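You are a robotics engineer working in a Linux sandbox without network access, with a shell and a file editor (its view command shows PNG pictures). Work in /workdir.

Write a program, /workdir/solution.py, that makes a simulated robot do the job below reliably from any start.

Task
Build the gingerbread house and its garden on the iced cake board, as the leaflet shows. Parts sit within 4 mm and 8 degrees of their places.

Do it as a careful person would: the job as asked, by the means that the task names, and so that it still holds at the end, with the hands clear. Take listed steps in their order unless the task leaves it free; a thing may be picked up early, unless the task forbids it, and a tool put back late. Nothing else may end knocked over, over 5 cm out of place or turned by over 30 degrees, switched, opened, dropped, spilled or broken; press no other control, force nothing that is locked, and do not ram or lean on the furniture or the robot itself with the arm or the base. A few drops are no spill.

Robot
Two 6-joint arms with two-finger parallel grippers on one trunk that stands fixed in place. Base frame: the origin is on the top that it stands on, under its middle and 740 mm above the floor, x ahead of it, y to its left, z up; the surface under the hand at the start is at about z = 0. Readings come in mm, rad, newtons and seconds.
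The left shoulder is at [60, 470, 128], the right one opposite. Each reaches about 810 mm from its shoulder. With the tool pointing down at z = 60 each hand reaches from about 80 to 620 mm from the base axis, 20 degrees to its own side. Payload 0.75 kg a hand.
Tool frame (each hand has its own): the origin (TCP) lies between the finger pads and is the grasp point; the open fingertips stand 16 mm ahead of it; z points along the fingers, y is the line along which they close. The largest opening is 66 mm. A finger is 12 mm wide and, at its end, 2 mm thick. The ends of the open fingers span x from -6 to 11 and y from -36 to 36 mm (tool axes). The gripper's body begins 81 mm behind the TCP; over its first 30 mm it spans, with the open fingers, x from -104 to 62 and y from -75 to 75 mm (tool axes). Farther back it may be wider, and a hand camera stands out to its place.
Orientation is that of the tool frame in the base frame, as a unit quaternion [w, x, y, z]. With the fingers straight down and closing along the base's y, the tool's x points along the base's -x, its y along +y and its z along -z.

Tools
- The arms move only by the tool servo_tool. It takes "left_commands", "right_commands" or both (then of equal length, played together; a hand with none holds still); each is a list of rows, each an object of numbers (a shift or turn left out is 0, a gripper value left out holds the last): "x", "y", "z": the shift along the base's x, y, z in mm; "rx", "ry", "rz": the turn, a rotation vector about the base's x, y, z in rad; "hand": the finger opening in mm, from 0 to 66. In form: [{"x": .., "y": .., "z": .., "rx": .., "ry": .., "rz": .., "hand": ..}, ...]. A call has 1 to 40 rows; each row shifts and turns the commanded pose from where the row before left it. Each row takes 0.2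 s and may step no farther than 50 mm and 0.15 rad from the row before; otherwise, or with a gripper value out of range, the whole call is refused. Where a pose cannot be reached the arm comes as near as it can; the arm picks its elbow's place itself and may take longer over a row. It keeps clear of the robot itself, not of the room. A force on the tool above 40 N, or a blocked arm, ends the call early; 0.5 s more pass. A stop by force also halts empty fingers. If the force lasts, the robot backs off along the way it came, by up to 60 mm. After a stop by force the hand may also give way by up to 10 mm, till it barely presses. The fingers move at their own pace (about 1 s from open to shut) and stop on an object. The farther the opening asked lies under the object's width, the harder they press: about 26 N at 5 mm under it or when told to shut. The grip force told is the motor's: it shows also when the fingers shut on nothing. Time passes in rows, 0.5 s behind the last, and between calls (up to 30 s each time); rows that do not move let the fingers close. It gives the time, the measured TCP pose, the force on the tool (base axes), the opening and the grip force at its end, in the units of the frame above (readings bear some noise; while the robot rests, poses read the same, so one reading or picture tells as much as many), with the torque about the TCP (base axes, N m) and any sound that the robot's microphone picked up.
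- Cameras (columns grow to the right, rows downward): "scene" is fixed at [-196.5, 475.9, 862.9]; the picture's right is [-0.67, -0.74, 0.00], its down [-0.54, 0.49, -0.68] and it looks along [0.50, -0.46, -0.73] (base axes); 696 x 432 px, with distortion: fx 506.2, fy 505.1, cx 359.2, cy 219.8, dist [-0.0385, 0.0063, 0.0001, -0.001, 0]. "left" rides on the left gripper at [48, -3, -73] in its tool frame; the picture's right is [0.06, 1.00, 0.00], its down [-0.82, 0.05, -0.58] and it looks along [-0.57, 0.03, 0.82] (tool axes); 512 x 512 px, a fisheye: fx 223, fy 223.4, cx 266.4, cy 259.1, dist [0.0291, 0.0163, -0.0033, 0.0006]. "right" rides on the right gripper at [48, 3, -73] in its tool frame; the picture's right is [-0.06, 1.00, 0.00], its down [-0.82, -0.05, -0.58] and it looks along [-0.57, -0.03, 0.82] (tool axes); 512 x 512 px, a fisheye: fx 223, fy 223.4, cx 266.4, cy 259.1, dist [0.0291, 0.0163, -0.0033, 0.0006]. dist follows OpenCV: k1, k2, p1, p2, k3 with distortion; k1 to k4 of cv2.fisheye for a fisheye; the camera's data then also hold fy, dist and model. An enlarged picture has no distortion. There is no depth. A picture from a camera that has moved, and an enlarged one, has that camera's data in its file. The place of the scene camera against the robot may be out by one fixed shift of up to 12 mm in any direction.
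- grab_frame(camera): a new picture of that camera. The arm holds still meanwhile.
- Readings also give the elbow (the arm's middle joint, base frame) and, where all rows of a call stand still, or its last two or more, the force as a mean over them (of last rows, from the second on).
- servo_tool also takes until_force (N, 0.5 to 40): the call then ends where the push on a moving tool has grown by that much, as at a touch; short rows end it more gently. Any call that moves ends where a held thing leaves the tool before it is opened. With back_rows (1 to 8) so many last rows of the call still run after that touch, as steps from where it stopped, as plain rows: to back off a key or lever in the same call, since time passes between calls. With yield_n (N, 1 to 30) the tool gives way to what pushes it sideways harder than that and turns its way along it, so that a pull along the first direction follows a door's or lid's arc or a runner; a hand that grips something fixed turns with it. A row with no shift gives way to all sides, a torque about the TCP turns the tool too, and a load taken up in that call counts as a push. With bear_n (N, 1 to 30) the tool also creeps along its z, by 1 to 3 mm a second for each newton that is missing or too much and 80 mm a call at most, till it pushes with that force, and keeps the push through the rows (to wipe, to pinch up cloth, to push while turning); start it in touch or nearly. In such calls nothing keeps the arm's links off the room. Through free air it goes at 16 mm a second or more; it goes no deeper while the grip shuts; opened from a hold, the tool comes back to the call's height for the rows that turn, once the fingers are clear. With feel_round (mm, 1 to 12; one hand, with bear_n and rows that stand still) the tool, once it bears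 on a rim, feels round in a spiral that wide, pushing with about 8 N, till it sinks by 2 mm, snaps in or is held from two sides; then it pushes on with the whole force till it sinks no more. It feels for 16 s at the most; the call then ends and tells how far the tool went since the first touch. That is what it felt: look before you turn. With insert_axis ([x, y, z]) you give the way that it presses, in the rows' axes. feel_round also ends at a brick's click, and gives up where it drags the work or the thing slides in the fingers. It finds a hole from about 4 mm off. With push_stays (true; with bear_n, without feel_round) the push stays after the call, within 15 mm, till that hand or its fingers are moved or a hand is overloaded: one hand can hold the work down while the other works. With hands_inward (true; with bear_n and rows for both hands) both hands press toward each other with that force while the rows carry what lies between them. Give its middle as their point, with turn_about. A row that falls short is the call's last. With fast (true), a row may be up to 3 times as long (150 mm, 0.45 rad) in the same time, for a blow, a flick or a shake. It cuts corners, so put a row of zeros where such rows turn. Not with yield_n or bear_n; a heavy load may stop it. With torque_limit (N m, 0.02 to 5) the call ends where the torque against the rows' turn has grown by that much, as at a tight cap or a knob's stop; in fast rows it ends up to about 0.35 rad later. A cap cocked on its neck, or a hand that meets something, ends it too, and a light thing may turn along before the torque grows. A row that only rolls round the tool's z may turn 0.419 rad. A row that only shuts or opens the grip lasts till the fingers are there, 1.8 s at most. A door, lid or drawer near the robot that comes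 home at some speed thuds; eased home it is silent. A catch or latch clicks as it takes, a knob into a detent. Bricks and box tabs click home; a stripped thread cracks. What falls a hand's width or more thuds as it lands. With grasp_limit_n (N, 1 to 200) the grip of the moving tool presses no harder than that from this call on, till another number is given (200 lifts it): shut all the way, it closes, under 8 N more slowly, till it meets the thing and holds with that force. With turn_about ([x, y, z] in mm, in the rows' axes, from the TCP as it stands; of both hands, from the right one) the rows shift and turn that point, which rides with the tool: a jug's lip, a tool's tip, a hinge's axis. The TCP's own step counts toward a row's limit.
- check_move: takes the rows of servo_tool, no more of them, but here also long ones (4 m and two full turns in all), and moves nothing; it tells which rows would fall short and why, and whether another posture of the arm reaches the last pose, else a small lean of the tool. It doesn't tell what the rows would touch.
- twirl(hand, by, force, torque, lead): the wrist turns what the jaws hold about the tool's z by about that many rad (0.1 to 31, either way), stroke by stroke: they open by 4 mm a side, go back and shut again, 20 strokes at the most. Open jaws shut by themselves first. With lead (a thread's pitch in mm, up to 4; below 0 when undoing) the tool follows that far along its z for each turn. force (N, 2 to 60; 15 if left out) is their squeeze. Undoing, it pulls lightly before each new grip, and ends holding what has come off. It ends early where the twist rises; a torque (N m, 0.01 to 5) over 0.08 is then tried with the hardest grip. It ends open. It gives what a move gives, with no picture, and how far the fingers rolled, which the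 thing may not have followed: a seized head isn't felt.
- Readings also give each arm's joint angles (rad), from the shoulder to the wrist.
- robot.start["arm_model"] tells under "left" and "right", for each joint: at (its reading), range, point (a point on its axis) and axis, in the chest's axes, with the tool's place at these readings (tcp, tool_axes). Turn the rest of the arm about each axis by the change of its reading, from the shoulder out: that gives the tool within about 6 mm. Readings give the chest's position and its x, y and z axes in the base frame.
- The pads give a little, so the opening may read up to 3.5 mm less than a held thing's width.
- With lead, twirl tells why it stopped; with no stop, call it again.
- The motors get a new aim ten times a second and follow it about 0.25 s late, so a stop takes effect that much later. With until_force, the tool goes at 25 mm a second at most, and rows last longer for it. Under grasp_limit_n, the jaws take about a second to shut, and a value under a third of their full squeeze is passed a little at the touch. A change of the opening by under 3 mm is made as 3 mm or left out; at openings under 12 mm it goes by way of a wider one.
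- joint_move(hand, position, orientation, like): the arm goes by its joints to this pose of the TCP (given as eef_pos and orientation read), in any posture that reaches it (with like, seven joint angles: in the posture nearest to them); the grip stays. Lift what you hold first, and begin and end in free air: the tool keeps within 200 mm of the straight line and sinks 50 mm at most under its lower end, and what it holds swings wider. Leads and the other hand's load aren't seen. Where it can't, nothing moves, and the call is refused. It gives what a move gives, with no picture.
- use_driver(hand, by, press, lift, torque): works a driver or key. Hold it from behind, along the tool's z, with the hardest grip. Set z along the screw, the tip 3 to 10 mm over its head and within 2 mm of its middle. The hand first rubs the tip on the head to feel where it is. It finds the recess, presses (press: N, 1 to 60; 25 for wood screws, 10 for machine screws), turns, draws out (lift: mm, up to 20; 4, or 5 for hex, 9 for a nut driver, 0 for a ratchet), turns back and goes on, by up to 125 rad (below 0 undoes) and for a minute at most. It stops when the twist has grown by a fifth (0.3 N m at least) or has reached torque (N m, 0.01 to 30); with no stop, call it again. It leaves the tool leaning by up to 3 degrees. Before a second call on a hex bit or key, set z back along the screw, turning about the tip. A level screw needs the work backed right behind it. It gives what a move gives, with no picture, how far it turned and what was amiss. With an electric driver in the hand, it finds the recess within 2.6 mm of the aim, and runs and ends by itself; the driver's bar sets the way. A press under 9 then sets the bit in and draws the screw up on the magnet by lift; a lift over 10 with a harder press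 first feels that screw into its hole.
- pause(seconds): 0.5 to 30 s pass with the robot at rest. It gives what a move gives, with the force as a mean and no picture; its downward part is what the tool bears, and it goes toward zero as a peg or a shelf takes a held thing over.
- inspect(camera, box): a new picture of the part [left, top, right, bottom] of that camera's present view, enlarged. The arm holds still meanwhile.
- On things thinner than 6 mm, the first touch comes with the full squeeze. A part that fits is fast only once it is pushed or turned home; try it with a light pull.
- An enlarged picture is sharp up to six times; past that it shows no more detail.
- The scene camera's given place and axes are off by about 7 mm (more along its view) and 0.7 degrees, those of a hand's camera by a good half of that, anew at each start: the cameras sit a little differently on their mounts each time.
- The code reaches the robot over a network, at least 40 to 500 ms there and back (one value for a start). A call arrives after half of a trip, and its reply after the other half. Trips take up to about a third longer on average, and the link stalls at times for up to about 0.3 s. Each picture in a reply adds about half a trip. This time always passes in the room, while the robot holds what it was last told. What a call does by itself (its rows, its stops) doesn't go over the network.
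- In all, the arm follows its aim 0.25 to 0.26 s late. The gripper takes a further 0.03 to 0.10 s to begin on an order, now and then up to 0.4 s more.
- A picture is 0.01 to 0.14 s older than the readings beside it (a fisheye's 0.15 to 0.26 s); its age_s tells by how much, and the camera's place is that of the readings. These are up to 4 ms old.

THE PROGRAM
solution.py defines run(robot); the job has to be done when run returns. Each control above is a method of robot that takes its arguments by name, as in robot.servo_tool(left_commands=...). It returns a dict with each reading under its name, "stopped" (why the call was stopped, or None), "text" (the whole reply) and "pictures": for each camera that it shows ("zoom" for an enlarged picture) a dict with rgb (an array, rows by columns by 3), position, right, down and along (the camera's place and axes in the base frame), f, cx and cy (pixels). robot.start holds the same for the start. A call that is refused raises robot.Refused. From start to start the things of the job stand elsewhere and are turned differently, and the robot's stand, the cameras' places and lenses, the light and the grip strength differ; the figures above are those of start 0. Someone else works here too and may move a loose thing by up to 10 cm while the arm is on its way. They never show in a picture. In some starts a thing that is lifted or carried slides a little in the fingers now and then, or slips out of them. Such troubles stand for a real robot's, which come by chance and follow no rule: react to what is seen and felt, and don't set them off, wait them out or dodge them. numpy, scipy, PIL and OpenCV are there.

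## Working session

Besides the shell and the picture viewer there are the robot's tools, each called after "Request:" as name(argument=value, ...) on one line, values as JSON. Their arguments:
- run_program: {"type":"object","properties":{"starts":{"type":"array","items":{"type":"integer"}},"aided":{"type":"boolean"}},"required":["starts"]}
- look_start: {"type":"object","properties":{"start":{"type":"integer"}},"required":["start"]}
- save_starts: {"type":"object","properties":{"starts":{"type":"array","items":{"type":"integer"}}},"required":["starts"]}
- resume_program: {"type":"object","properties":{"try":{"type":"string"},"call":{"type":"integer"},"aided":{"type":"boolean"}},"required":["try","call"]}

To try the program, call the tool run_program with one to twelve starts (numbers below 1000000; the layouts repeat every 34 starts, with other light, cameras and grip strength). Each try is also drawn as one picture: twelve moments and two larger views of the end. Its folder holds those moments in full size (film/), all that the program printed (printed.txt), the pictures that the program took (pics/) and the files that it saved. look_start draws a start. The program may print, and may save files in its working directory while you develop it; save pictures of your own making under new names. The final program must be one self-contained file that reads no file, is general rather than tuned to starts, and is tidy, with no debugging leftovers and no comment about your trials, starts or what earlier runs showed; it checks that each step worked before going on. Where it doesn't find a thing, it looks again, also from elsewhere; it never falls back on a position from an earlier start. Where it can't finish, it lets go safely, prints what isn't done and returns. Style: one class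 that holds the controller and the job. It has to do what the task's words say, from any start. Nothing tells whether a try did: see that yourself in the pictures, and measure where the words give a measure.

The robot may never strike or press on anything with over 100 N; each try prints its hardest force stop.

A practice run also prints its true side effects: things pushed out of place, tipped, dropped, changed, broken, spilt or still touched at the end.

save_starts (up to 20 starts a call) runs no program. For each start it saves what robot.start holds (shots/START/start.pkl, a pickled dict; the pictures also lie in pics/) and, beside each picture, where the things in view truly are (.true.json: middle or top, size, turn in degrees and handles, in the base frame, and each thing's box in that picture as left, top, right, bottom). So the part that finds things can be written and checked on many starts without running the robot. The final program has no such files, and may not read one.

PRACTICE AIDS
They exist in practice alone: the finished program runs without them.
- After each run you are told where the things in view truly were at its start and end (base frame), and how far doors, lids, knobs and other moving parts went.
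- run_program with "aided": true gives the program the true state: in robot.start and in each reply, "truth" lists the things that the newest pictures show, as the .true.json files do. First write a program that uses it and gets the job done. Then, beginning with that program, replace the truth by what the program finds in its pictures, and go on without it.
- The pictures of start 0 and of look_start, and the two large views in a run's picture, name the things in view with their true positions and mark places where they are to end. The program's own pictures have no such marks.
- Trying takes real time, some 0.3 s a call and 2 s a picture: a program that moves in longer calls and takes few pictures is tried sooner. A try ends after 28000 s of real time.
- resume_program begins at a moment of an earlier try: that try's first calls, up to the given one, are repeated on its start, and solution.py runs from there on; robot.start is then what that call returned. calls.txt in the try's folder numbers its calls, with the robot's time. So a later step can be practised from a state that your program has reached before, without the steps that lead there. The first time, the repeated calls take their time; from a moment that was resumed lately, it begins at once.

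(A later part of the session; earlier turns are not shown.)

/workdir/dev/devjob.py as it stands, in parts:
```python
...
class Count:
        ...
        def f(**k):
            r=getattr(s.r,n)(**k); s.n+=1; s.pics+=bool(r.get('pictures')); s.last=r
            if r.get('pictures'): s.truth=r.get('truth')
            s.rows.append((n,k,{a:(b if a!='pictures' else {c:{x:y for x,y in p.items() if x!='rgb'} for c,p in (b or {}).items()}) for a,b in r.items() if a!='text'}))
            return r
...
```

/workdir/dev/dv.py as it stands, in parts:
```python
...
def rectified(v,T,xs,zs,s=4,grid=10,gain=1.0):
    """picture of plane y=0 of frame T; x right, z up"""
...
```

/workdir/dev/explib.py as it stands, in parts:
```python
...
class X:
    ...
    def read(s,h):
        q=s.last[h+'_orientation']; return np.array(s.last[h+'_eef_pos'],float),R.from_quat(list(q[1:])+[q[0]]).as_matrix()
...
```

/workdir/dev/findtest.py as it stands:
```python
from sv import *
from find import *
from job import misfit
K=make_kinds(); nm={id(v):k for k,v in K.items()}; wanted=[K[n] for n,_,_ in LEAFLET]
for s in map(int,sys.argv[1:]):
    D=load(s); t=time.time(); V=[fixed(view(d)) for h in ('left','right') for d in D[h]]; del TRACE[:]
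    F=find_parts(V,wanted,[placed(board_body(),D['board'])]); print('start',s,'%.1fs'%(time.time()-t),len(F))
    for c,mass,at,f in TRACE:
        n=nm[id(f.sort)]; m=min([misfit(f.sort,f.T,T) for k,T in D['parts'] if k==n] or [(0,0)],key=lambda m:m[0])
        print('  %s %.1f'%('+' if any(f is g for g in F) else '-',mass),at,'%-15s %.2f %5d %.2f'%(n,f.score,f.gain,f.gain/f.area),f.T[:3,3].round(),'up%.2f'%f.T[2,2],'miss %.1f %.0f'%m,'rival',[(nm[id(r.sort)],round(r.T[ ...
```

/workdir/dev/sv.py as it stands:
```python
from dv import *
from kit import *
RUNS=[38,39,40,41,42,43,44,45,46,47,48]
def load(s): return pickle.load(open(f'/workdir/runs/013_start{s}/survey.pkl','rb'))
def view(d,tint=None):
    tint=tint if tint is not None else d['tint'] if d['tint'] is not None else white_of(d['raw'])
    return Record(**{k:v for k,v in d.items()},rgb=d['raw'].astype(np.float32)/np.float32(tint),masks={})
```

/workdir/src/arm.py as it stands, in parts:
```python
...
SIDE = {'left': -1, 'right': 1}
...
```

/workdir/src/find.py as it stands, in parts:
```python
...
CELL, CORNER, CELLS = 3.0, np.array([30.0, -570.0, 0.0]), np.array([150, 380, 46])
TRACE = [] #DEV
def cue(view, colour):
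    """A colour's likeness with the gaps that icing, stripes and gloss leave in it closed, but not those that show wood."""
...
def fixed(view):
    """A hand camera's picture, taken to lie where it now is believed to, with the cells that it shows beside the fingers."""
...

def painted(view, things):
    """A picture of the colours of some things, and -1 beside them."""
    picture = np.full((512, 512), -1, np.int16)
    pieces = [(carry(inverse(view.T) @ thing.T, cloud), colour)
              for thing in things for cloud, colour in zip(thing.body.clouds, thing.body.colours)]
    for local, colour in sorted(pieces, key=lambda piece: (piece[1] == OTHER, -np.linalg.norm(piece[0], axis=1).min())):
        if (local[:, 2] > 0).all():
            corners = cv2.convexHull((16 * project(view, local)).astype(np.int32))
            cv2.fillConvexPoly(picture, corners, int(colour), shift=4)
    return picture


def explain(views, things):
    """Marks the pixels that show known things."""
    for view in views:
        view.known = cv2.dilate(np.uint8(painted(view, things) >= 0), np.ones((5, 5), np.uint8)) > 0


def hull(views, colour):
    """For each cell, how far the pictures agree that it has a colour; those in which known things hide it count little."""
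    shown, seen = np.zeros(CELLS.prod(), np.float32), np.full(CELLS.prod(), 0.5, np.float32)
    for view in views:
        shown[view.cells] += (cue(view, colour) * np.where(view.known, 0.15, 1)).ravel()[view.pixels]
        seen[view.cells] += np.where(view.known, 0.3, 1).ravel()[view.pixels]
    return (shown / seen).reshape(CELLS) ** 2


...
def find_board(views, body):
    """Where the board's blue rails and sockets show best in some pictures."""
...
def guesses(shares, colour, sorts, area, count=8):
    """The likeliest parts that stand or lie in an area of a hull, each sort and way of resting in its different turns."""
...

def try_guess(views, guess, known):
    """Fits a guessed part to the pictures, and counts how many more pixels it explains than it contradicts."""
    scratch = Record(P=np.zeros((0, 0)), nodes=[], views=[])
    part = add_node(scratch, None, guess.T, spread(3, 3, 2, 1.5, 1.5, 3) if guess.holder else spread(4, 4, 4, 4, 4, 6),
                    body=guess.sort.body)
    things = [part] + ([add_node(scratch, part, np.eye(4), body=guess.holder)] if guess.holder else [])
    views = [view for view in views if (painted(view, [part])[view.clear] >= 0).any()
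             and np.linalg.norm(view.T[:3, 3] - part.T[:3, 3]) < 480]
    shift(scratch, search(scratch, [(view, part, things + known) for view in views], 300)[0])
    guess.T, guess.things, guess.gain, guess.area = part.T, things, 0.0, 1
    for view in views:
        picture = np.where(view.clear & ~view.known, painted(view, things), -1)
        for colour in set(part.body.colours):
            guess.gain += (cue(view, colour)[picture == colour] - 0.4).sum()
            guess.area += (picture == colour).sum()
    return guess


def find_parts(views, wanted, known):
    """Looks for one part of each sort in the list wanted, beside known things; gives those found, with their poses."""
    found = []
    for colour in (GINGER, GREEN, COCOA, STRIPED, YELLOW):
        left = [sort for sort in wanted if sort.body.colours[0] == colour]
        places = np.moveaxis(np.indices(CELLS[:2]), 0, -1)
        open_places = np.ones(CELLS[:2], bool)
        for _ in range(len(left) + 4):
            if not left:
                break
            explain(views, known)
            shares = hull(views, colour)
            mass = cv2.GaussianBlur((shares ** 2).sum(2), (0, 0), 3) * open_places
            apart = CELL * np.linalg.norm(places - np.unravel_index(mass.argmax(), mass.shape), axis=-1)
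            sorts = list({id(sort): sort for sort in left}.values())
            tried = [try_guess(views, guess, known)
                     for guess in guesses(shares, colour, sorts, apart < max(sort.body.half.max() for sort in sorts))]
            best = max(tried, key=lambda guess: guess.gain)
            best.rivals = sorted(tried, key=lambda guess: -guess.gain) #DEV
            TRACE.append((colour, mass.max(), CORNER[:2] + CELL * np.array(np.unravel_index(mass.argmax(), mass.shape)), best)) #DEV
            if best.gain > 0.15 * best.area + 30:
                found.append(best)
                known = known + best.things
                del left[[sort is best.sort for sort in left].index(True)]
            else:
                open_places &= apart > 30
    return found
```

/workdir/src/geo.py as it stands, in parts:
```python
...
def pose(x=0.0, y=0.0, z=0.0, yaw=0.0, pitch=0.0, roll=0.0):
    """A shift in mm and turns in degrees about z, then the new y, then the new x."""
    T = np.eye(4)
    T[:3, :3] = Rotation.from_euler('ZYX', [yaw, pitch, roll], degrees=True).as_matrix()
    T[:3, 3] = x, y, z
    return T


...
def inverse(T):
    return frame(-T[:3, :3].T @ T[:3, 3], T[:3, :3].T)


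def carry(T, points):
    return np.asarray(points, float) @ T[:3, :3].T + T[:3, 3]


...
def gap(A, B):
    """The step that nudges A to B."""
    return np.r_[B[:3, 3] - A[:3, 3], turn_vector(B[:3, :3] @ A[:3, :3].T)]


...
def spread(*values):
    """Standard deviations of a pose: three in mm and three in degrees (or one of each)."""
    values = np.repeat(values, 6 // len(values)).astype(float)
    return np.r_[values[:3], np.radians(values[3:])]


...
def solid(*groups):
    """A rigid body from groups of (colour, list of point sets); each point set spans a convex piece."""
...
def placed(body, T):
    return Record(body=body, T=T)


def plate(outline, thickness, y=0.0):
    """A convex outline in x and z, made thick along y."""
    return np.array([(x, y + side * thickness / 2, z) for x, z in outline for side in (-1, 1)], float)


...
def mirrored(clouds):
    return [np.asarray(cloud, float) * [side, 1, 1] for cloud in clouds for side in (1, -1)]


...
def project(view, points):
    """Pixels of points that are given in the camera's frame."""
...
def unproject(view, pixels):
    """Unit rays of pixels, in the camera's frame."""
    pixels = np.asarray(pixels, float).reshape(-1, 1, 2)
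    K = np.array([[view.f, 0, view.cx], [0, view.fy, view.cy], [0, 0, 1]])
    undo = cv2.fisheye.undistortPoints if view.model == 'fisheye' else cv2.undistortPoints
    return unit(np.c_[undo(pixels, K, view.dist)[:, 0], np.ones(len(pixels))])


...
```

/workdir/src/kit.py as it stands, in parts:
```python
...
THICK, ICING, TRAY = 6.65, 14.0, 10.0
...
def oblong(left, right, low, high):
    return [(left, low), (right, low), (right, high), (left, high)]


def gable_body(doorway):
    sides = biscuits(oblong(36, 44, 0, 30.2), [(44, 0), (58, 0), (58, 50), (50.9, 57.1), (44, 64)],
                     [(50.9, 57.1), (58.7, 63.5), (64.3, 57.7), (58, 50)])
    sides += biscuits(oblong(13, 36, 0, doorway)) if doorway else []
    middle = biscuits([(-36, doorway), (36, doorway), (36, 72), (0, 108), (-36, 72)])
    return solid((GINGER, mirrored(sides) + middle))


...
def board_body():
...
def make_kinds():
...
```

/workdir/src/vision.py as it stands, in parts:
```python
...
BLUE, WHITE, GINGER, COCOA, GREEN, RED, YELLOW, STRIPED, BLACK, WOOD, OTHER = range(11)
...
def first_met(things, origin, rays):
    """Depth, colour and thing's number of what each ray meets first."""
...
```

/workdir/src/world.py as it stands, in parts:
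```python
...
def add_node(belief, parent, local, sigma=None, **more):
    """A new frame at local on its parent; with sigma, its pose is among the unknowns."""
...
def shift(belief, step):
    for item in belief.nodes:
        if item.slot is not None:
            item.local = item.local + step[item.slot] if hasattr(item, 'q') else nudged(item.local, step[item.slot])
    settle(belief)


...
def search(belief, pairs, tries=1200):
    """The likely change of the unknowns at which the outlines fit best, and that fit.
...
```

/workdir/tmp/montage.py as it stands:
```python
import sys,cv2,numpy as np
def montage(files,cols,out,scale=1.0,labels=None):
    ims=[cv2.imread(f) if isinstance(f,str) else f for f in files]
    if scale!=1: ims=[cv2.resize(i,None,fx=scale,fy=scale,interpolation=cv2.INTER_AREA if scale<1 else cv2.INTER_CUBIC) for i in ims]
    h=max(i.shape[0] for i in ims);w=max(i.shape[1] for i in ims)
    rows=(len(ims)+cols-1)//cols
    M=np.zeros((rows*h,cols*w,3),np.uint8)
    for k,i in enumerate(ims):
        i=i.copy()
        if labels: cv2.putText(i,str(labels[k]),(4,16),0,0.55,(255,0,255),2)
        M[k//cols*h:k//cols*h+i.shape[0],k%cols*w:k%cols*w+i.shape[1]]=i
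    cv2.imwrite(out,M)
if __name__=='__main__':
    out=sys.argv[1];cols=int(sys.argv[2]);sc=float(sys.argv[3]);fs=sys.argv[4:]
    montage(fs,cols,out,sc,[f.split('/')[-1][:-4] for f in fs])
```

View /workdir/tmp/m.png

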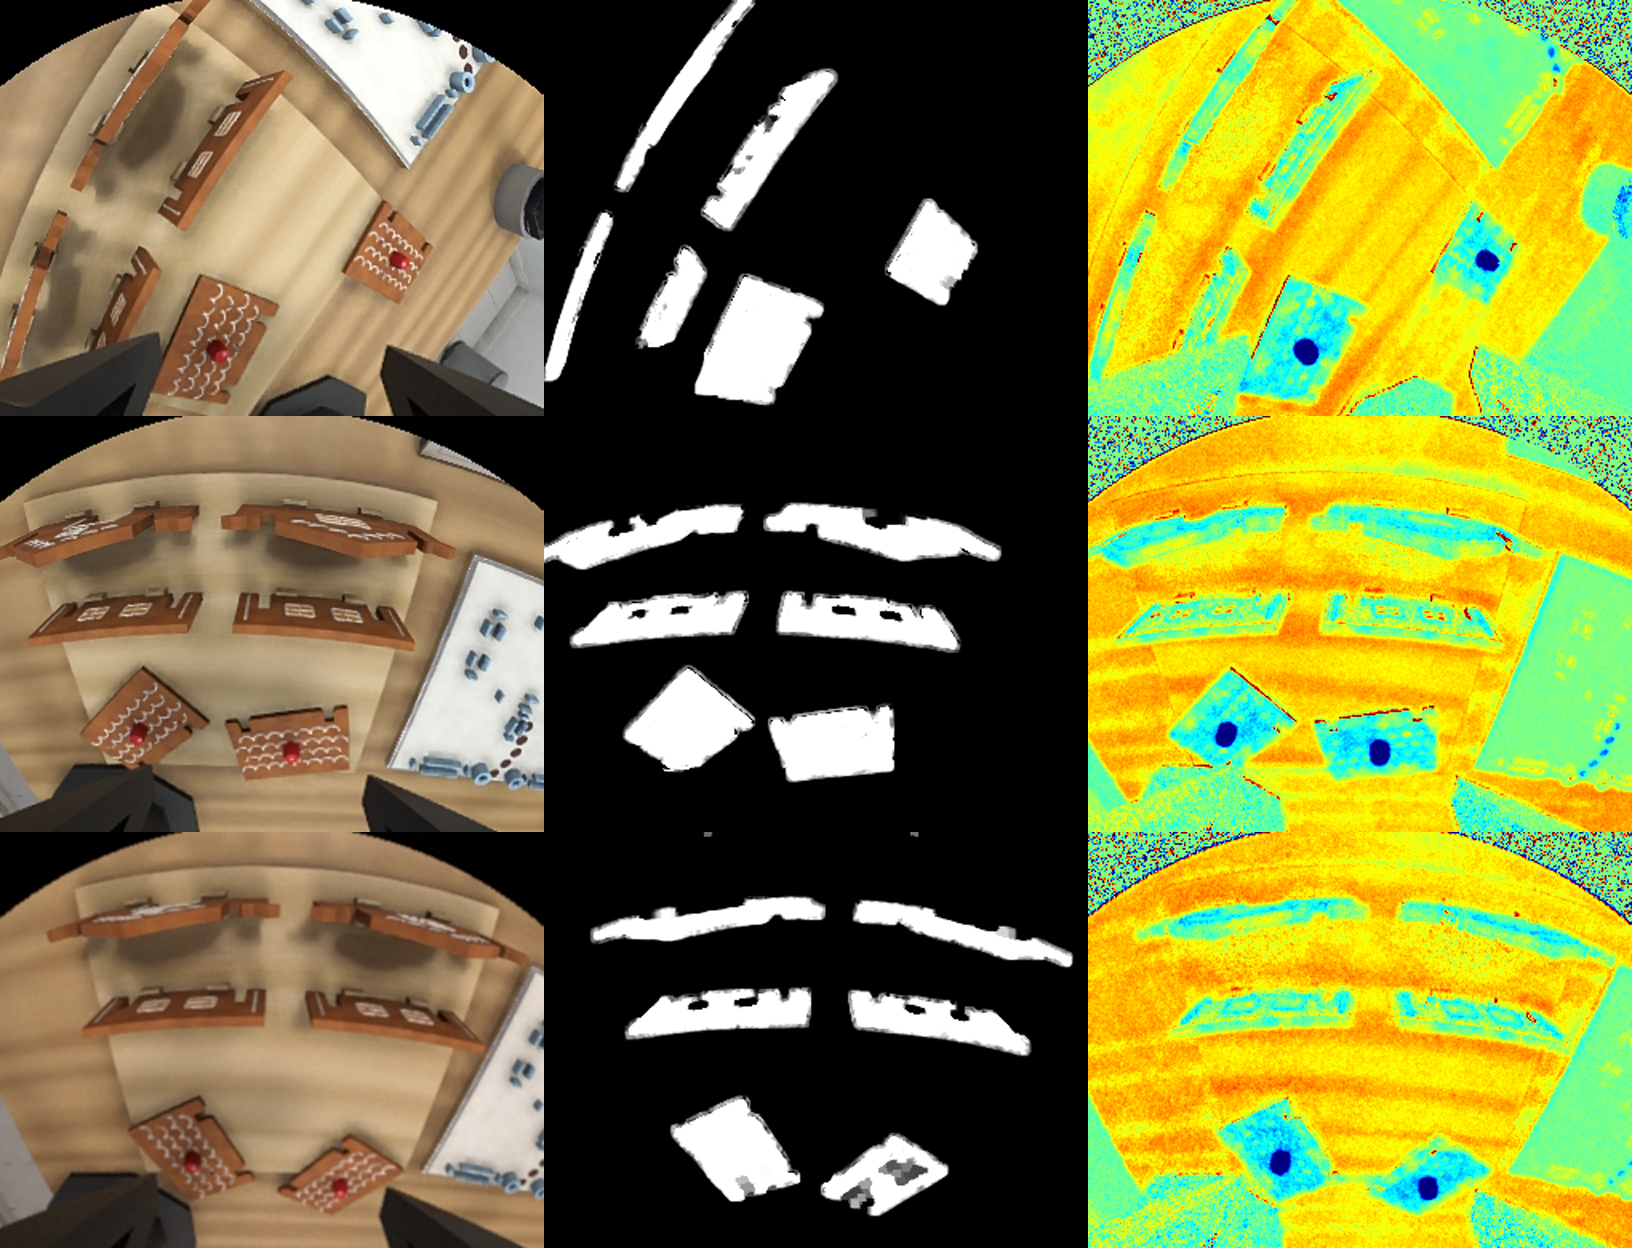

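```bash
cd /workdir/dev; python3 - <<'E'
p='/workdir/src/find.py'; s=open(p).read()
s=s.replace("if best.gain > 0.15 * best.area + 30:","if best.score > 0.2 and best.gain > 30:")
open(p,'w').write(s)
p='findtest.py'; s=open(p).read()
s=s.replace("round(float(r.gain/f.gain),2)","int(r.gain-f.gain)")
open(p,'w').write(s)
E
(python3 findtest.py 38 > /tmp/o1 2>&1 &  python3 findtest.py 46 > /tmp/o2 2>&1; wait); cat /tmp/o1 /tmp/o2 | cut -c1-170
```

```text
start 38 28.0s 17
  + 19.1 [285. 366.] roof            0.70 12360 0.56 [277. 387.  10.] up1.00 miss 5.1 2 rival [('roof', 1, 181, -290), ('wall', 0, 180, -3872)]
  + 16.6 [177. 228.] roof            0.66 11000 0.57 [147. 215.   5.] up1.00 miss 4.0 5 rival [('roof', 1, -180, -139), ('roof', 1, 73, -3265)]
  + 12.4 [438. 261.] doorway gable   0.64  4547 0.52 [442. 246.  10.] up1.00 miss 146.1 0 rival [('window gable', 1, 0, -11), ('wall', 1, 0, -1809)]
  + 11.7 [441. 366.] window gable    0.61  3794 0.50 [443. 393.  10.] up1.00 miss 143.8 2 rival [('wall', 1, -1, -1404), ('fence', 0, -181, -2745)]
  + 7.1 [375. 390.] wall            0.71  1687 0.49 [378. 392.  10.] up1.00 miss 5.5 1 rival [('fence', 0, 8, -585), ('fence', 0, -181, -680)]
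  + 6.3 [375. 246.] wall            0.72  2707 0.49 [376. 249.  10.] up1.00 miss 4.1 1 rival [('fence', 0, -4, -1826), ('fence', 0, -178, -1862)]
  + 2.1 [ 285. -213.] fence           0.78   217 0.23 [ 286. -209.   11.] up1.00 miss 2.0 1 rival [('fence', 0, -14, -396), ('fence', 0, -181, -463)]
  + 2.1 [ 285. -312.] fence           0.76   214 0.22 [ 286. -303.   11.] up1.00 miss 1.8 1 rival [('fence', 0, -190, -395), ('fence', 0, -14, -413)]
  + 4.7 [ 426. -207.] pointed tree    0.77   518 0.35 [ 428. -205.   10.] up1.00 miss 1.8 5 rival [('split-top tree', 1, 5, -80), ('split-top tree', 0, -94, -482)]
  + 4.6 [ 426. -300.] pointed tree    0.76   509 0.34 [ 426. -296.    9.] up1.00 miss 1.8 3 rival [('split-top tree', 1, 0, -32), ('split-top tree', 0, 3, -891)]
  + 4.0 [ 360. -207.] split-top tree  0.79   355 0.31 [ 361. -205.   10.] up1.00 miss 0.9 1 rival [('split-top tree', 0, 35, -896), ('split-top tree', 0, -89, -944)]
  + 3.9 [ 360. -297.] split-top tree  0.76   404 0.32 [ 361. -296.    9.] up1.00 miss 1.5 4 rival [('split-top tree', 0, -44, -934), ('split-top tree', 0, -132, -952)]
  + 3.0 [ 216. -207.] door            0.83   279 0.38 [ 216. -204.    9.] up1.00 miss 1.4 12 rival [('chimney', 0, -33, -393), ('chimney', -1, -7, -396)]
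  + 1.1 [ 204. -252.] chimney         0.30  1800 0.50 [ 203. -254.    9.] up1.00 miss 0.0 0 rival [('chimney', -1, -190, -1793), ('chimney', 0, 127, -1805)]
  + 1.4 [ 423. -393.] cane            0.57   395 0.34 [ 426. -387.    9.] up1.00 miss 2.2 5 rival [('cane', 1, 232, -478), ('cane', 0, 120, -730)]
  + 1.3 [ 360. -393.] cane            0.60   423 0.36 [ 359. -387.   10.] up1.00 miss 0.7 3 rival [('cane', 1, -78, -444), ('cane', 1, 197, -449)]
  + 0.5 [ 285. -396.] lollipop        0.36   117 0.09 [ 284. -394.   14.] up1.00 miss 0.0 0 rival [('lollipop', 0, 60, -582), ('lollipop', 0, -25, -788)]
start 46 27.6s 17
  + 17.8 [213. 348.] roof            0.69 11925 0.56 [197. 354.   9.] up1.00 miss 5.5 1 rival [('roof', 1, -181, -171), ('wall', 0, 0, -3800)]
  + 13.8 [186. 210.] roof            0.61 10601 0.54 [171. 198.   9.] up0.99 miss 5.3 8 rival [('roof', 1, -182, -8), ('roof', 1, -87, -3659)]
  + 11.8 [426. 225.] window gable    0.61  4518 0.51 [431. 207.   9.] up1.00 miss 4.5 1 rival [('doorway gable', 1, -1, -60), ('wall', 1, 0, -1864)]
  + 10.6 [423. 321.] doorway gable   0.67  4199 0.51 [425. 351.   9.] up1.00 miss 4.7 1 rival [('wall', 1, 0, -1928), ('fence', 0, -180, -3292)]
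  + 6.7 [357. 348.] wall            0.72  2787 0.48 [358. 349.   8.] up1.00 miss 6.0 0 rival [('fence', 0, -187, -1652), ('fence', 0, -7, -1731)]
  + 6.5 [363. 234.] wall            0.70  2671 0.49 [365. 203.   8.] up1.00 miss 5.0 0 rival [('fence', 0, -184, -1666), ('fence', 0, -6, -1714)]
  + 2.4 [ 279. -354.] fence           0.84   272 0.27 [ 281. -352.   11.] up1.00 miss 4.1 1 rival [('fence', 0, 3, -304), ('fence', 0, -186, -443)]
  + 2.3 [ 279. -264.] fence           0.84   273 0.27 [ 281. -258.   10.] up1.00 miss 4.2 1 rival [('fence', 0, -179, -379), ('fence', 0, -12, -414)]
  + 5.1 [ 420. -348.] pointed tree    0.80   579 0.38 [ 421. -345.   11.] up1.00 miss 4.1 1 rival [('split-top tree', 1, 2, -89), ('split-top tree', 0, -101, -1078)]
  + 5.0 [ 420. -258.] pointed tree    0.82   612 0.39 [ 421. -256.   12.] up1.00 miss 4.6 1 rival [('split-top tree', 1, 0, -90), ('split-top tree', 1, 78, -579)]
  + 4.7 [ 354. -345.] split-top tree  0.85   495 0.38 [ 355. -344.   11.] up1.00 miss 4.7 2 rival [('split-top tree', 0, -29, -946), ('split-top tree', 0, -127, -971)]
  + 4.4 [ 354. -258.] split-top tree  0.82   497 0.38 [ 355. -254.    9.] up1.00 miss 4.8 1 rival [('split-top tree', 0, -207, -975), ('split-top tree', 0, -42, -1002)]
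  + 4.0 [ 129. -228.] chimney         0.59  1102 0.52 [ 122. -220.    2.] up1.00 miss 0.0 0 rival [('door', 0, -82, -620), ('chimney', 0, -180, -674)]
  + 3.3 [ 210. -255.] door            0.85   321 0.40 [ 211. -254.   10.] up1.00 miss 3.9 1 rival [('door', 0, 27, -315), ('door', 0, -68, -338)]
  + 1.6 [ 354. -441.] cane            0.65   487 0.39 [ 356. -436.   13.] up1.00 miss 5.7 1 rival [('cane', 1, 170, -232), ('cane', 1, 106, -514)]
  + 1.5 [ 420. -444.] cane            0.60   432 0.41 [ 421. -437.   13.] up1.00 miss 5.4 2 rival [('cane', 1, 198, -310), ('cane', 1, 109, -404)]
  + 0.6 [ 279. -444.] lollipop        0.33   232 0.18 [ 280. -444.   14.] up1.00 miss 0.0 0 rival [('lollipop', 1, -84, -274), ('lollipop', 0, -88, -715)]
```

```bash
cd /workdir/dev; python3 - <<'E'
p='/workdir/src/find.py'; s=open(p).read()
old=s[s.index('def painted('):s.index('def hull(')]
new='''def covered(view, things):
    """Which pixels some things cover."""
    picture = np.zeros((512, 512), np.uint8)
    for thing in things:
        for cloud in thing.body.clouds:
            local = carry(inverse(view.T) @ thing.T, cloud)
            if (local[:, 2] > 0).all():
                cv2.fillConvexPoly(picture, cv2.convexHull((16 * project(view, local)).astype(np.int32)), 1, shift=4)
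    return picture


def explain(views, things):
    """Marks the pixels that show known things."""
    for view in views:
        view.known = cv2.dilate(covered(view, things), np.ones((5, 5), np.uint8)) > 0


'''
s=s.replace(old,new)
s=s.replace("(painted(view, [part])[view.clear] >= 0).any()","covered(view, [part])[view.clear].any()")
old=s[s.index("    for view in views:\n        picture = np.where(view.clear"):s.index("    return guess\n")]
new='''    for view in views:
        rows, columns = np.nonzero(covered(view, [part]) & view.clear & ~view.known)
        if len(rows):
            colours = first_met(things, view.T[:3, 3], unproject(view, np.c_[columns, rows]) @ view.T[:3, :3].T)[1]
            for colour in set(part.body.colours):
                guess.gain += (cue(view, colour)[rows, columns][colours == colour] - 0.4).sum()
                guess.area += (colours == colour).sum()
'''
s=s.replace(old,new)
open(p,'w').write(s)
p='findtest.py'; s=open(p).read()
s=s.replace("        print('  %s %.1f'","        if m[0]>8 or m[1]>15 or not any(f is g for g in F) or f.rivals[1].gain>f.gain-100 or n in ('chimney','lollipop'): print('  %s %.1f'")
open(p,'w').write(s)
E
(python3 findtest.py 38 39 40 41 42 43 > /tmp/o1 2>&1 &  python3 findtest.py 44 45 46 47 48 > /tmp/o2 2>&1; wait); cat /tmp/o1 /tmp/o2 | cut -c1-150
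```

```text
start 38 28.3s 17
  + 16.6 [177. 228.] roof            0.66 10753 0.57 [147. 215.   5.] up1.00 miss 4.0 5 rival [('roof', 1, -180, -74), ('roof', 1, 73, -3103)]
  + 4.7 [ 426. -207.] pointed tree    0.77  1202 0.44 [ 428. -205.   10.] up1.00 miss 1.8 5 rival [('split-top tree', 1, 5, -79), ('split-top tree', 0
  + 1.1 [ 204. -252.] chimney         0.30  1734 0.52 [ 203. -254.    9.] up1.00 miss 0.0 0 rival [('chimney', -1, -190, -1651), ('chimney', 0, -201, 
  + 0.5 [ 285. -396.] lollipop        0.36   190 0.14 [ 284. -394.   14.] up1.00 miss 0.0 0 rival [('lollipop', 0, 60, -614), ('lollipop', 0, -25, -78
start 39 24.9s 17
  + 11.9 [420. 267.] window gable    0.59  6231 0.51 [423. 248.   9.] up1.00 miss 2.6 1 rival [('doorway gable', 1, -1, -33), ('wall', 1, 0, -2245)]
  + 4.2 [ 120. -177.] chimney         0.62   845 0.56 [ 114. -168.   -1.] up1.00 miss 0.0 0 rival [('door', 0, 84, -398), ('door', 0, -86, -402)]
  + 0.6 [ 285. -396.] lollipop        0.32   229 0.17 [ 288. -396.   13.] up1.00 miss 0.0 0 rival [('lollipop', 0, 53, -573), ('lollipop', 0, -83, -58
start 40 26.5s 17
  + 11.6 [417. 270.] window gable    0.63  5651 0.52 [421. 251.   9.] up1.00 miss 5.5 1 rival [('doorway gable', 1, 0, -88), ('wall', 1, 0, -1739)]
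  + 4.3 [ 123. -204.] chimney         0.59   968 0.48 [ 118. -196.    2.] up1.00 miss 0.0 0 rival [('door', 0, -87, -469), ('chimney', -1, -199, -601)
  + 0.7 [ 279. -393.] lollipop        0.33   271 0.20 [ 282. -392.   15.] up1.00 miss 0.0 0 rival [('lollipop', 1, -83, -339), ('lollipop', 0, 52, -66
start 41 26.6s 17
  + 11.6 [423. 270.] doorway gable   0.62  5605 0.51 [425. 250.  10.] up1.00 miss 142.0 1 rival [('window gable', 1, 1, -14), ('wall', 1, 0, -2012)]
  + 10.6 [423. 366.] window gable    0.54  3905 0.43 [425. 395.  11.] up1.00 miss 146.7 1 rival [('wall', 1, 0, -1445), ('fence', 0, -13, -3138)]
  + 4.5 [ 165. -165.] chimney         0.58  1012 0.39 [ 164. -153.    6.] up0.99 miss 0.0 0 rival [('door', 1, 138, -581), ('chimney', 0, -197, -651)]
  + 0.5 [ 285. -393.] lollipop        0.35   204 0.15 [ 288. -393.   14.] up1.00 miss 0.0 0 rival [('lollipop', 0, 57, -581), ('lollipop', 0, -85, -63
start 42 28.7s 17
  + 4.9 [ 426. -204.] pointed tree    0.79  1231 0.46 [ 427. -202.   11.] up1.00 miss 1.6 6 rival [('split-top tree', 1, 3, -73), ('split-top tree', 0
  - 1.0 [477. 138.] chimney         0.00    83 0.12 [479. 163.   9.] up0.97 miss 0.0 0 rival [('chimney', 1, -92, -9), ('chimney', 1, 0, -12)]
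  + 0.9 [ 234. -309.] chimney         0.27  1869 0.53 [ 234. -308.   12.] up1.00 miss 0.0 0 rival [('chimney', -1, 10, -1886), ('chimney', -1, -188, -
  + 0.6 [ 291. -399.] lollipop        0.33   280 0.20 [ 294. -399.   13.] up1.00 miss 0.0 0 rival [('lollipop', 0, 57, -760), ('lollipop', 0, -86, -79
start 43 26.5s 17
  + 2.9 [ 216. -204.] door            0.87   489 0.40 [ 216. -204.   10.] up1.00 miss 1.6 19 rival [('chimney', 0, 12, -247), ('chimney', -1, -189, -5
  + 1.2 [ 225. -246.] chimney         0.33  1602 0.51 [ 225. -246.   11.] up1.00 miss 0.0 0 rival [('chimney', 1, 112, -596), ('chimney', -1, -187, -1
  + 0.6 [ 285. -393.] lollipop        0.30   242 0.19 [ 287. -393.   13.] up1.00 miss 0.0 0 rival [('lollipop', 1, -84, -361), ('lollipop', 0, 53, -74
start 44 28.8s 17
  + 3.2 [ 126. -156.] chimney         0.50   913 0.56 [ 122. -143.    3.] up1.00 miss 0.0 0 rival [('chimney', -1, 196, -630), ('chimney', 0, 351, -63
  + 0.5 [ 282. -396.] lollipop        0.33   242 0.18 [ 282. -395.   15.] up1.00 miss 0.0 0 rival [('lollipop', 0, -87, -452), ('lollipop', 0, 59, -52
start 45 26.8s 17
  + 11.0 [423. 420.] doorway gable   0.64  4363 0.50 [422. 389.  11.] up1.00 miss 4.9 1 rival [('window gable', 1, 1, -99), ('wall', 1, 2, -1304)]
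  + 5.2 [ 417. -291.] pointed tree    0.82  1222 0.48 [ 418. -290.   10.] up1.00 miss 6.1 2 rival [('split-top tree', 1, -1, -98), ('split-top tree', 
  + 3.6 [ 129. -168.] chimney         0.50   590 0.36 [ 121. -163.   -1.] up0.99 miss 0.0 0 rival [('chimney', 0, 151, -299), ('chimney', 0, -84, -313
  + 0.7 [ 279. -393.] lollipop        0.38   238 0.19 [ 280. -392.   13.] up1.00 miss 0.0 0 rival [('lollipop', 0, 62, -595), ('lollipop', 0, -87, -64
start 46 26.4s 17
  + 13.8 [186. 210.] roof            0.61 10378 0.55 [171. 198.   9.] up0.99 miss 5.3 8 rival [('roof', 1, -182, -32), ('roof', 1, -87, -3532)]
  + 4.0 [ 129. -228.] chimney         0.59  1078 0.56 [ 122. -220.    2.] up1.00 miss 0.0 0 rival [('door', 0, -82, -591), ('chimney', 0, -180, -664)]
  + 0.6 [ 279. -444.] lollipop        0.33   268 0.19 [ 280. -444.   14.] up1.00 miss 0.0 0 rival [('lollipop', 1, -84, -331), ('lollipop', 0, -88, -6
start 47 27.7s 17
  + 4.8 [ 426. -291.] pointed tree    0.79  1118 0.42 [ 428. -291.   10.] up1.00 miss 5.3 1 rival [('split-top tree', 1, 0, -81), ('split-top tree', 0
  + 2.4 [ 159. -237.] chimney         0.43  1252 0.38 [ 157. -234.   -0.] up1.00 miss 0.0 0 rival [('chimney', 0, -172, -945), ('chimney', 0, -94, -10
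  + 0.6 [ 285. -390.] lollipop        0.29   195 0.15 [ 288. -390.   13.] up1.00 miss 0.0 0 rival [('lollipop', 0, 49, -599), ('lollipop', 0, -88, -68
start 48 28.8s 17
  + 17.1 [279. 390.] roof            0.69 11435 0.56 [275. 404.  10.] up1.00 miss 3.4 2 rival [('roof', 1, -178, -87), ('roof', 1, -72, -3987)]
  + 1.1 [ 240. -249.] chimney         0.30  1822 0.54 [ 238. -250.   10.] up1.00 miss 0.0 0 rival [('chimney', 0, -185, -1774), ('chimney', -1, -16, -
  + 0.6 [ 288. -393.] lollipop        0.39   237 0.18 [ 288. -393.   13.] up1.00 miss 0.0 0 rival [('lollipop', 0, 60, -685), ('lollipop', 0, -81, -75
```

```bash
cd /workdir/dev; cat > /tmp/gab.py <<'E'
import sys; sys.path.insert(0,'/workdir/dev')
from sv import *
from find import *
K=make_kinds(); s=41; D=load(s); V=[fixed(view(d)) for d in D['left']]; explain(V,[])
ims=[]
for name,T in D['parts']:
    if 'gable' in name:
        g=try_guess(V,Record(sort=K[name],T=T,holder=K[name].holder),[]); print(name,g.T[:3,3])
        ims+=[rectified(v,g.T,(-70,70),(-5,115),2) for v in V]
montage(ims,len(V),'/workdir/tmp/m.png',1)
E
python3 /tmp/gab.py; cd ../runs/011_start2; ls v0068* v007* v008*; python3 ../../tmp/montage.py ../../tmp/m2.png 3 1 v0068r.jpg v0068l.jpg $(ls v01*r.jpg | head -1)
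```

```text
doorway gable [425.04 394.42  11.81]
window gable [426.36 251.37  10.43]
v0068l.jpg
v0068r.jpg
v0075l.jpg
v0075r.jpg
v0089l.jpg
v0089r.jpg
```

View /workdir/tmp/m.png

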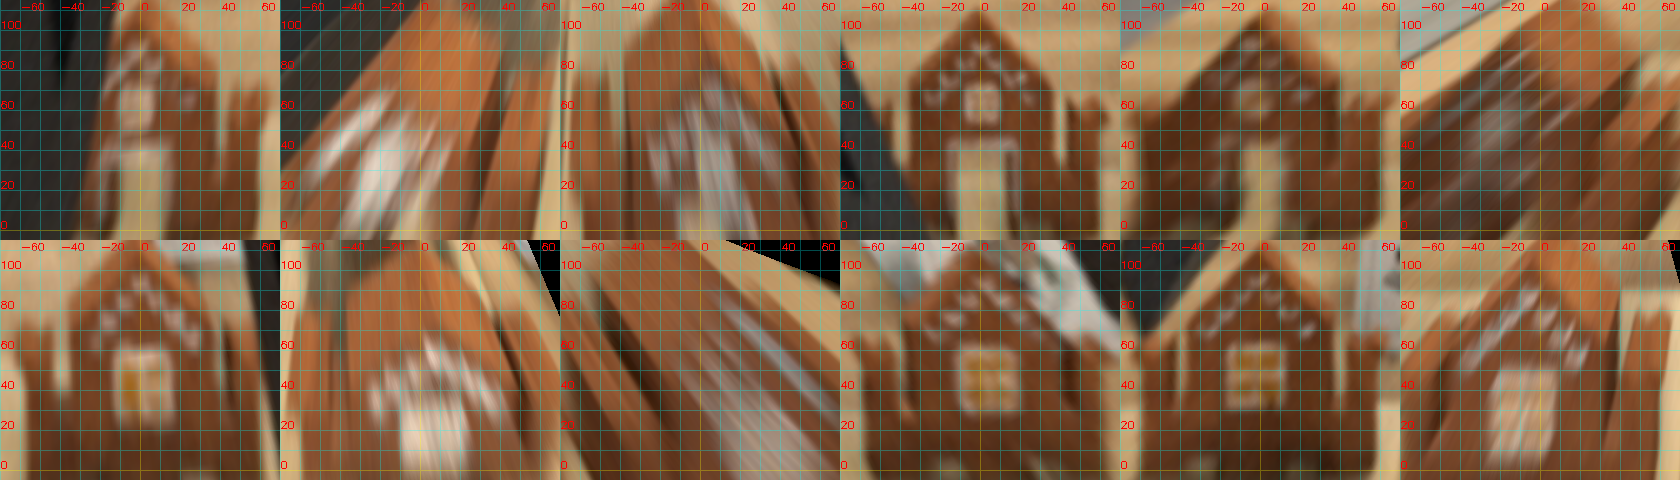

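View /workdir/tmp/m2.png

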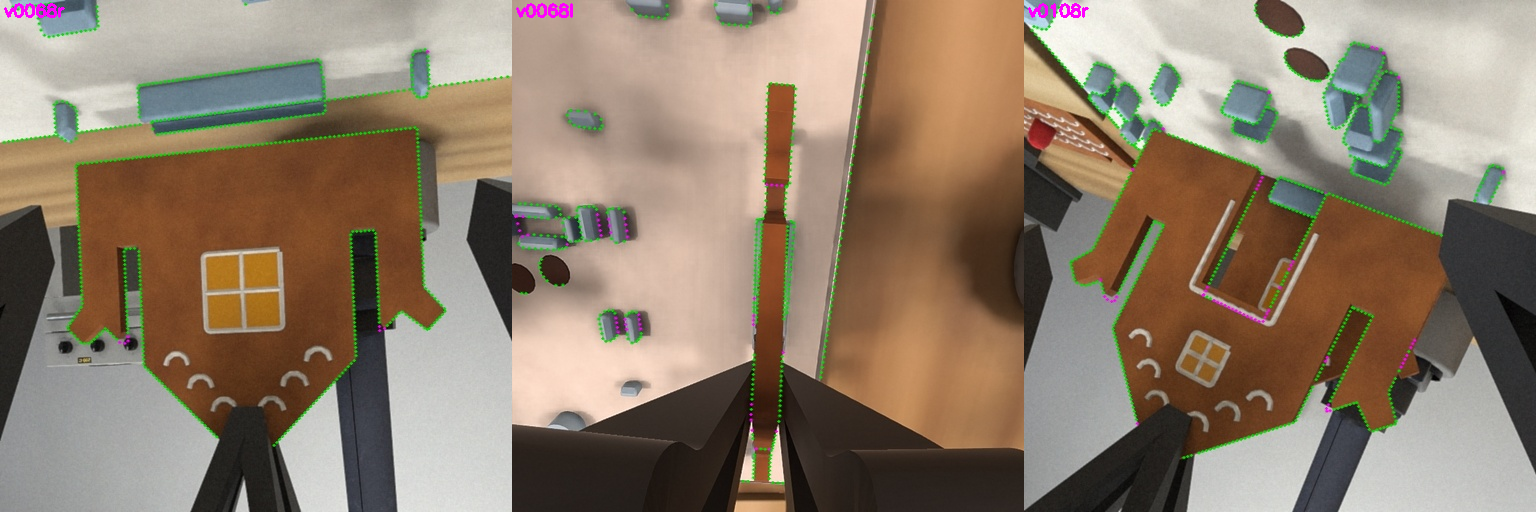

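```bash
cd /workdir/dev; python3 - <<'E'
p='/workdir/src/kit.py'; s=open(p).read()
s=s.replace('''    return solid((GINGER, mirrored(sides) + middle))
''','''    pane = plate(oblong(-9.5, 9.5, 57, 77) if doorway else oblong(-15, 15, 31, 62), THICK + 0.1)
    return solid((GINGER, mirrored(sides) + middle), (OTHER, [pane]))
''')
open(p,'w').write(s)
p='/workdir/src/find.py'; s=open(p).read()
s=s[:s.index('def try_guess(')]+'''def bodies_of(guess):
    return [placed(body, guess.T) for body in (guess.sort.body, guess.holder) if body]


def fit_guess(views, guess, known):
    """Moves a guessed part to where its outline best fits the pictures."""
    scratch = Record(P=np.zeros((0, 0)), nodes=[], views=[])
    part = add_node(scratch, None, guess.T, spread(3, 3, 2, 1.5, 1.5, 3) if guess.holder else spread(4, 4, 4, 4, 4, 6),
                    body=guess.sort.body)
    pairs = [(view, part, [part] + bodies_of(guess)[1:] + known) for view in views
             if np.linalg.norm(view.T[:3, 3] - part.T[:3, 3]) < 480 and covered(view, [part])[view.clear].any()]
    shift(scratch, search(scratch, pairs, 300)[0])
    return weigh_guess(views, guess, T=part.T)


def weigh_guess(views, guess, **changes):
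    """A changed guess, with a count of how many more pixels it explains than it contradicts."""
    guess = Record(**{**vars(guess), **changes, 'gain': 0.0})
    things = bodies_of(guess)
    for view in views:
        rows, columns = np.nonzero(covered(view, things[:1]) & view.clear & ~view.known)
        if len(rows) and np.linalg.norm(view.T[:3, 3] - guess.T[:3, 3]) < 480:
            colours = first_met(things, view.T[:3, 3], unproject(view, np.c_[columns, rows]) @ view.T[:3, :3].T)[1]
            for colour in set(guess.sort.body.colours) - {OTHER}:
                guess.gain += (cue(view, colour)[rows, columns][colours == colour] - 0.4).sum()
    return guess


def find_parts(views, wanted, known):
    """Looks for one part of each sort in the list wanted, beside known things; gives those found, with their poses."""
    found = []
    for colour in (GINGER, GREEN, COCOA, STRIPED, YELLOW):
        left = [sort for sort in wanted if sort.body.colours[0] == colour]
        places = np.moveaxis(np.indices(CELLS[:2]), 0, -1)
        open_places = np.ones(CELLS[:2], bool)
        for _ in range(len(left) + 4):
            if not left:
                break
            explain(views, known)
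            shares = hull(views, colour)
            mass = cv2.GaussianBlur((shares ** 2).sum(2), (0, 0), 3) * open_places
            apart = CELL * np.linalg.norm(places - np.unravel_index(mass.argmax(), mass.shape), axis=-1)
            sorts = list({id(sort): sort for sort in left}.values())
            area = apart < max(sort.body.half.max() for sort in sorts)
            best = max((fit_guess(views, guess, known) for guess in guesses(shares, colour, sorts, area)),
                       key=lambda guess: guess.gain)
            alike = [weigh_guess(views, best, sort=sort, T=best.T @ pose(yaw=yaw)) for sort in sorts for yaw in (0, 180)]
            best = max(alike, key=lambda guess: guess.gain)
            best.rivals = sorted([a for a in alike if a is best or a.sort is not best.sort or len(a.sort.twins) == 1] + [Record(**{**vars(best), 'gain': 0})] * 2, key=lambda guess: -guess.gain) #DEV
            TRACE.append((colour, mass.max(), CORNER[:2] + CELL * np.array(np.unravel_index(mass.argmax(), mass.shape)), best)) #DEV
            if best.score > 0.15 and best.gain > 60:
                found.append(best)
                known = known + bodies_of(best)
                del left[[sort is best.sort for sort in left].index(True)]
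            else:
                open_places &= apart > 30
    return found
'''
open(p,'w').write(s)
p='findtest.py'; s=open(p).read()
s=s.replace(" or n in ('chimney','lollipop')","").replace("f.gain/f.area","0").replace("f.gain-100","f.gain-130").replace("f.rivals[1:3]","f.rivals[1:2]")
open(p,'w').write(s)
E
(python3 findtest.py 38 39 40 41 42 43 > /tmp/o1 2>&1 &  python3 findtest.py 44 45 46 47 48 > /tmp/o2 2>&1; wait); cat /tmp/o1 /tmp/o2 | cut -c1-150
```

```text
start 38 30.5s 17
  + 4.6 [ 426. -300.] pointed tree    0.76  1234 0.00 [ 426. -296.    9.] up1.00 miss 1.8 3 rival [('split-top tree', 1, 0, -118)]
start 39 29.9s 17
  + 13.3 [150. 180.] roof            0.59  6696 0.00 [121. 164.   6.] up1.00 miss 2.5 2 rival [('roof', 1, 180, -72)]
start 40 28.7s 17
start 41 31.1s 17
  + 4.4 [ 426. -297.] pointed tree    0.79  1182 0.00 [ 428. -294.    9.] up1.00 miss 3.0 3 rival [('split-top tree', 1, 0, -123)]
start 42 32.4s 17
  + 5.2 [ 429. -294.] pointed tree    0.82  1377 0.00 [ 430. -293.    8.] up1.00 miss 3.0 1 rival [('split-top tree', 1, 0, -120)]
  - 1.0 [477. 138.] chimney         0.00    83 0.00 [479. 163.   9.] up0.97 miss 0.0 0 rival [('chimney', 1, 0, -83)]
start 43 27.9s 17
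  + 2.9 [ 216. -204.] door            0.87   489 0.00 [ 216. -204.   10.] up1.00 miss 1.6 19 rival [('door', 1, 0, -489)]
start 44 30.6s 17
  + 5.1 [ 423. -300.] pointed tree    0.81  1320 0.00 [ 424. -297.   11.] up1.00 miss 3.4 1 rival [('split-top tree', 1, 0, -118)]
start 45 29.1s 17
  + 5.2 [ 417. -291.] pointed tree    0.82  1222 0.00 [ 418. -290.   10.] up1.00 miss 6.1 2 rival [('split-top tree', 1, 0, -106)]
start 46 28.7s 17
  + 13.8 [186. 210.] roof            0.61 10378 0.00 [171. 198.   9.] up0.99 miss 5.3 8 rival [('roof', 1, -180, -36)]
start 47 30.7s 17
  + 4.8 [ 426. -291.] pointed tree    0.79  1118 0.00 [ 428. -291.   10.] up1.00 miss 5.3 1 rival [('split-top tree', 1, 0, -91)]
start 48 31.6s 17
  + 4.9 [ 429. -294.] pointed tree    0.77  1213 0.00 [ 429. -293.    9.] up1.00 miss 4.3 1 rival [('split-top tree', 1, 0, -127)]
```

```bash
cd /workdir/dev; cat > boardtest.py <<'E'
from sv import *
from find import *
B=board_body()
for s in RUNS:
    D=load(s)
    for h in SIDE:
        d=[d for d in D['first'] if d['hand']==h][0]; t=time.time(); v=fixed(view(d)); T=find_board([v],B); g=gap(D['board'],T)
        print(s,h,'%.1fs'%(time.time()-t),g[:3].round(),np.degrees(g[5]).round(),end=' | ')
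    print()
E
python3 boardtest.py
```

```text
38 left 1.6s [-0.  7. -0.] -3.0 | 38 right 1.5s [-1.  3. -0.] 3.0 | 
39 left 1.9s [ 6. -5. -0.] 3.0 | 39 right 1.7s [ 6. 10. -0.] -0.0 | 
40 left 1.3s [  2. -19.  -1.] 1.0 | 40 right 1.1s [11.  8. -1.] 1.0 | 
41 left 1.1s [ 5. -1. -0.] 7.0 | 41 right 1.3s [-9.  4. -0.] 1.0 | 
42 left 1.2s [-7.  1.  0.] 6.0 | 42 right 1.4s [-5.  2.  0.] -0.0 | 
43 left 1.7s [-1. -0. -0.] -3.0 | 43 right 1.9s [ 8. -9. -0.] -3.0 | 
44 left 1.8s [-10.  12.   0.] 2.0 | 44 right 1.5s [-4.  9.  0.] 2.0 | 
45 left 1.5s [10.  6. -0.] -5.0 | 45 right 1.2s [-0. 19. -0.] 1.0 | 
46 left 1.4s [12. -5. -0.] -4.0 | 46 right 1.5s [14.  7. -0.] -1.0 | 
47 left 1.3s [ -9. -21.   0.] 1.0 | 47 right 1.3s [ 5. -6.  0.] 7.0 | 
48 left 1.2s [-1. 12. -0.] 2.0 | 48 right 1.5s [ 2. -6. -0.] 2.0 | 
```

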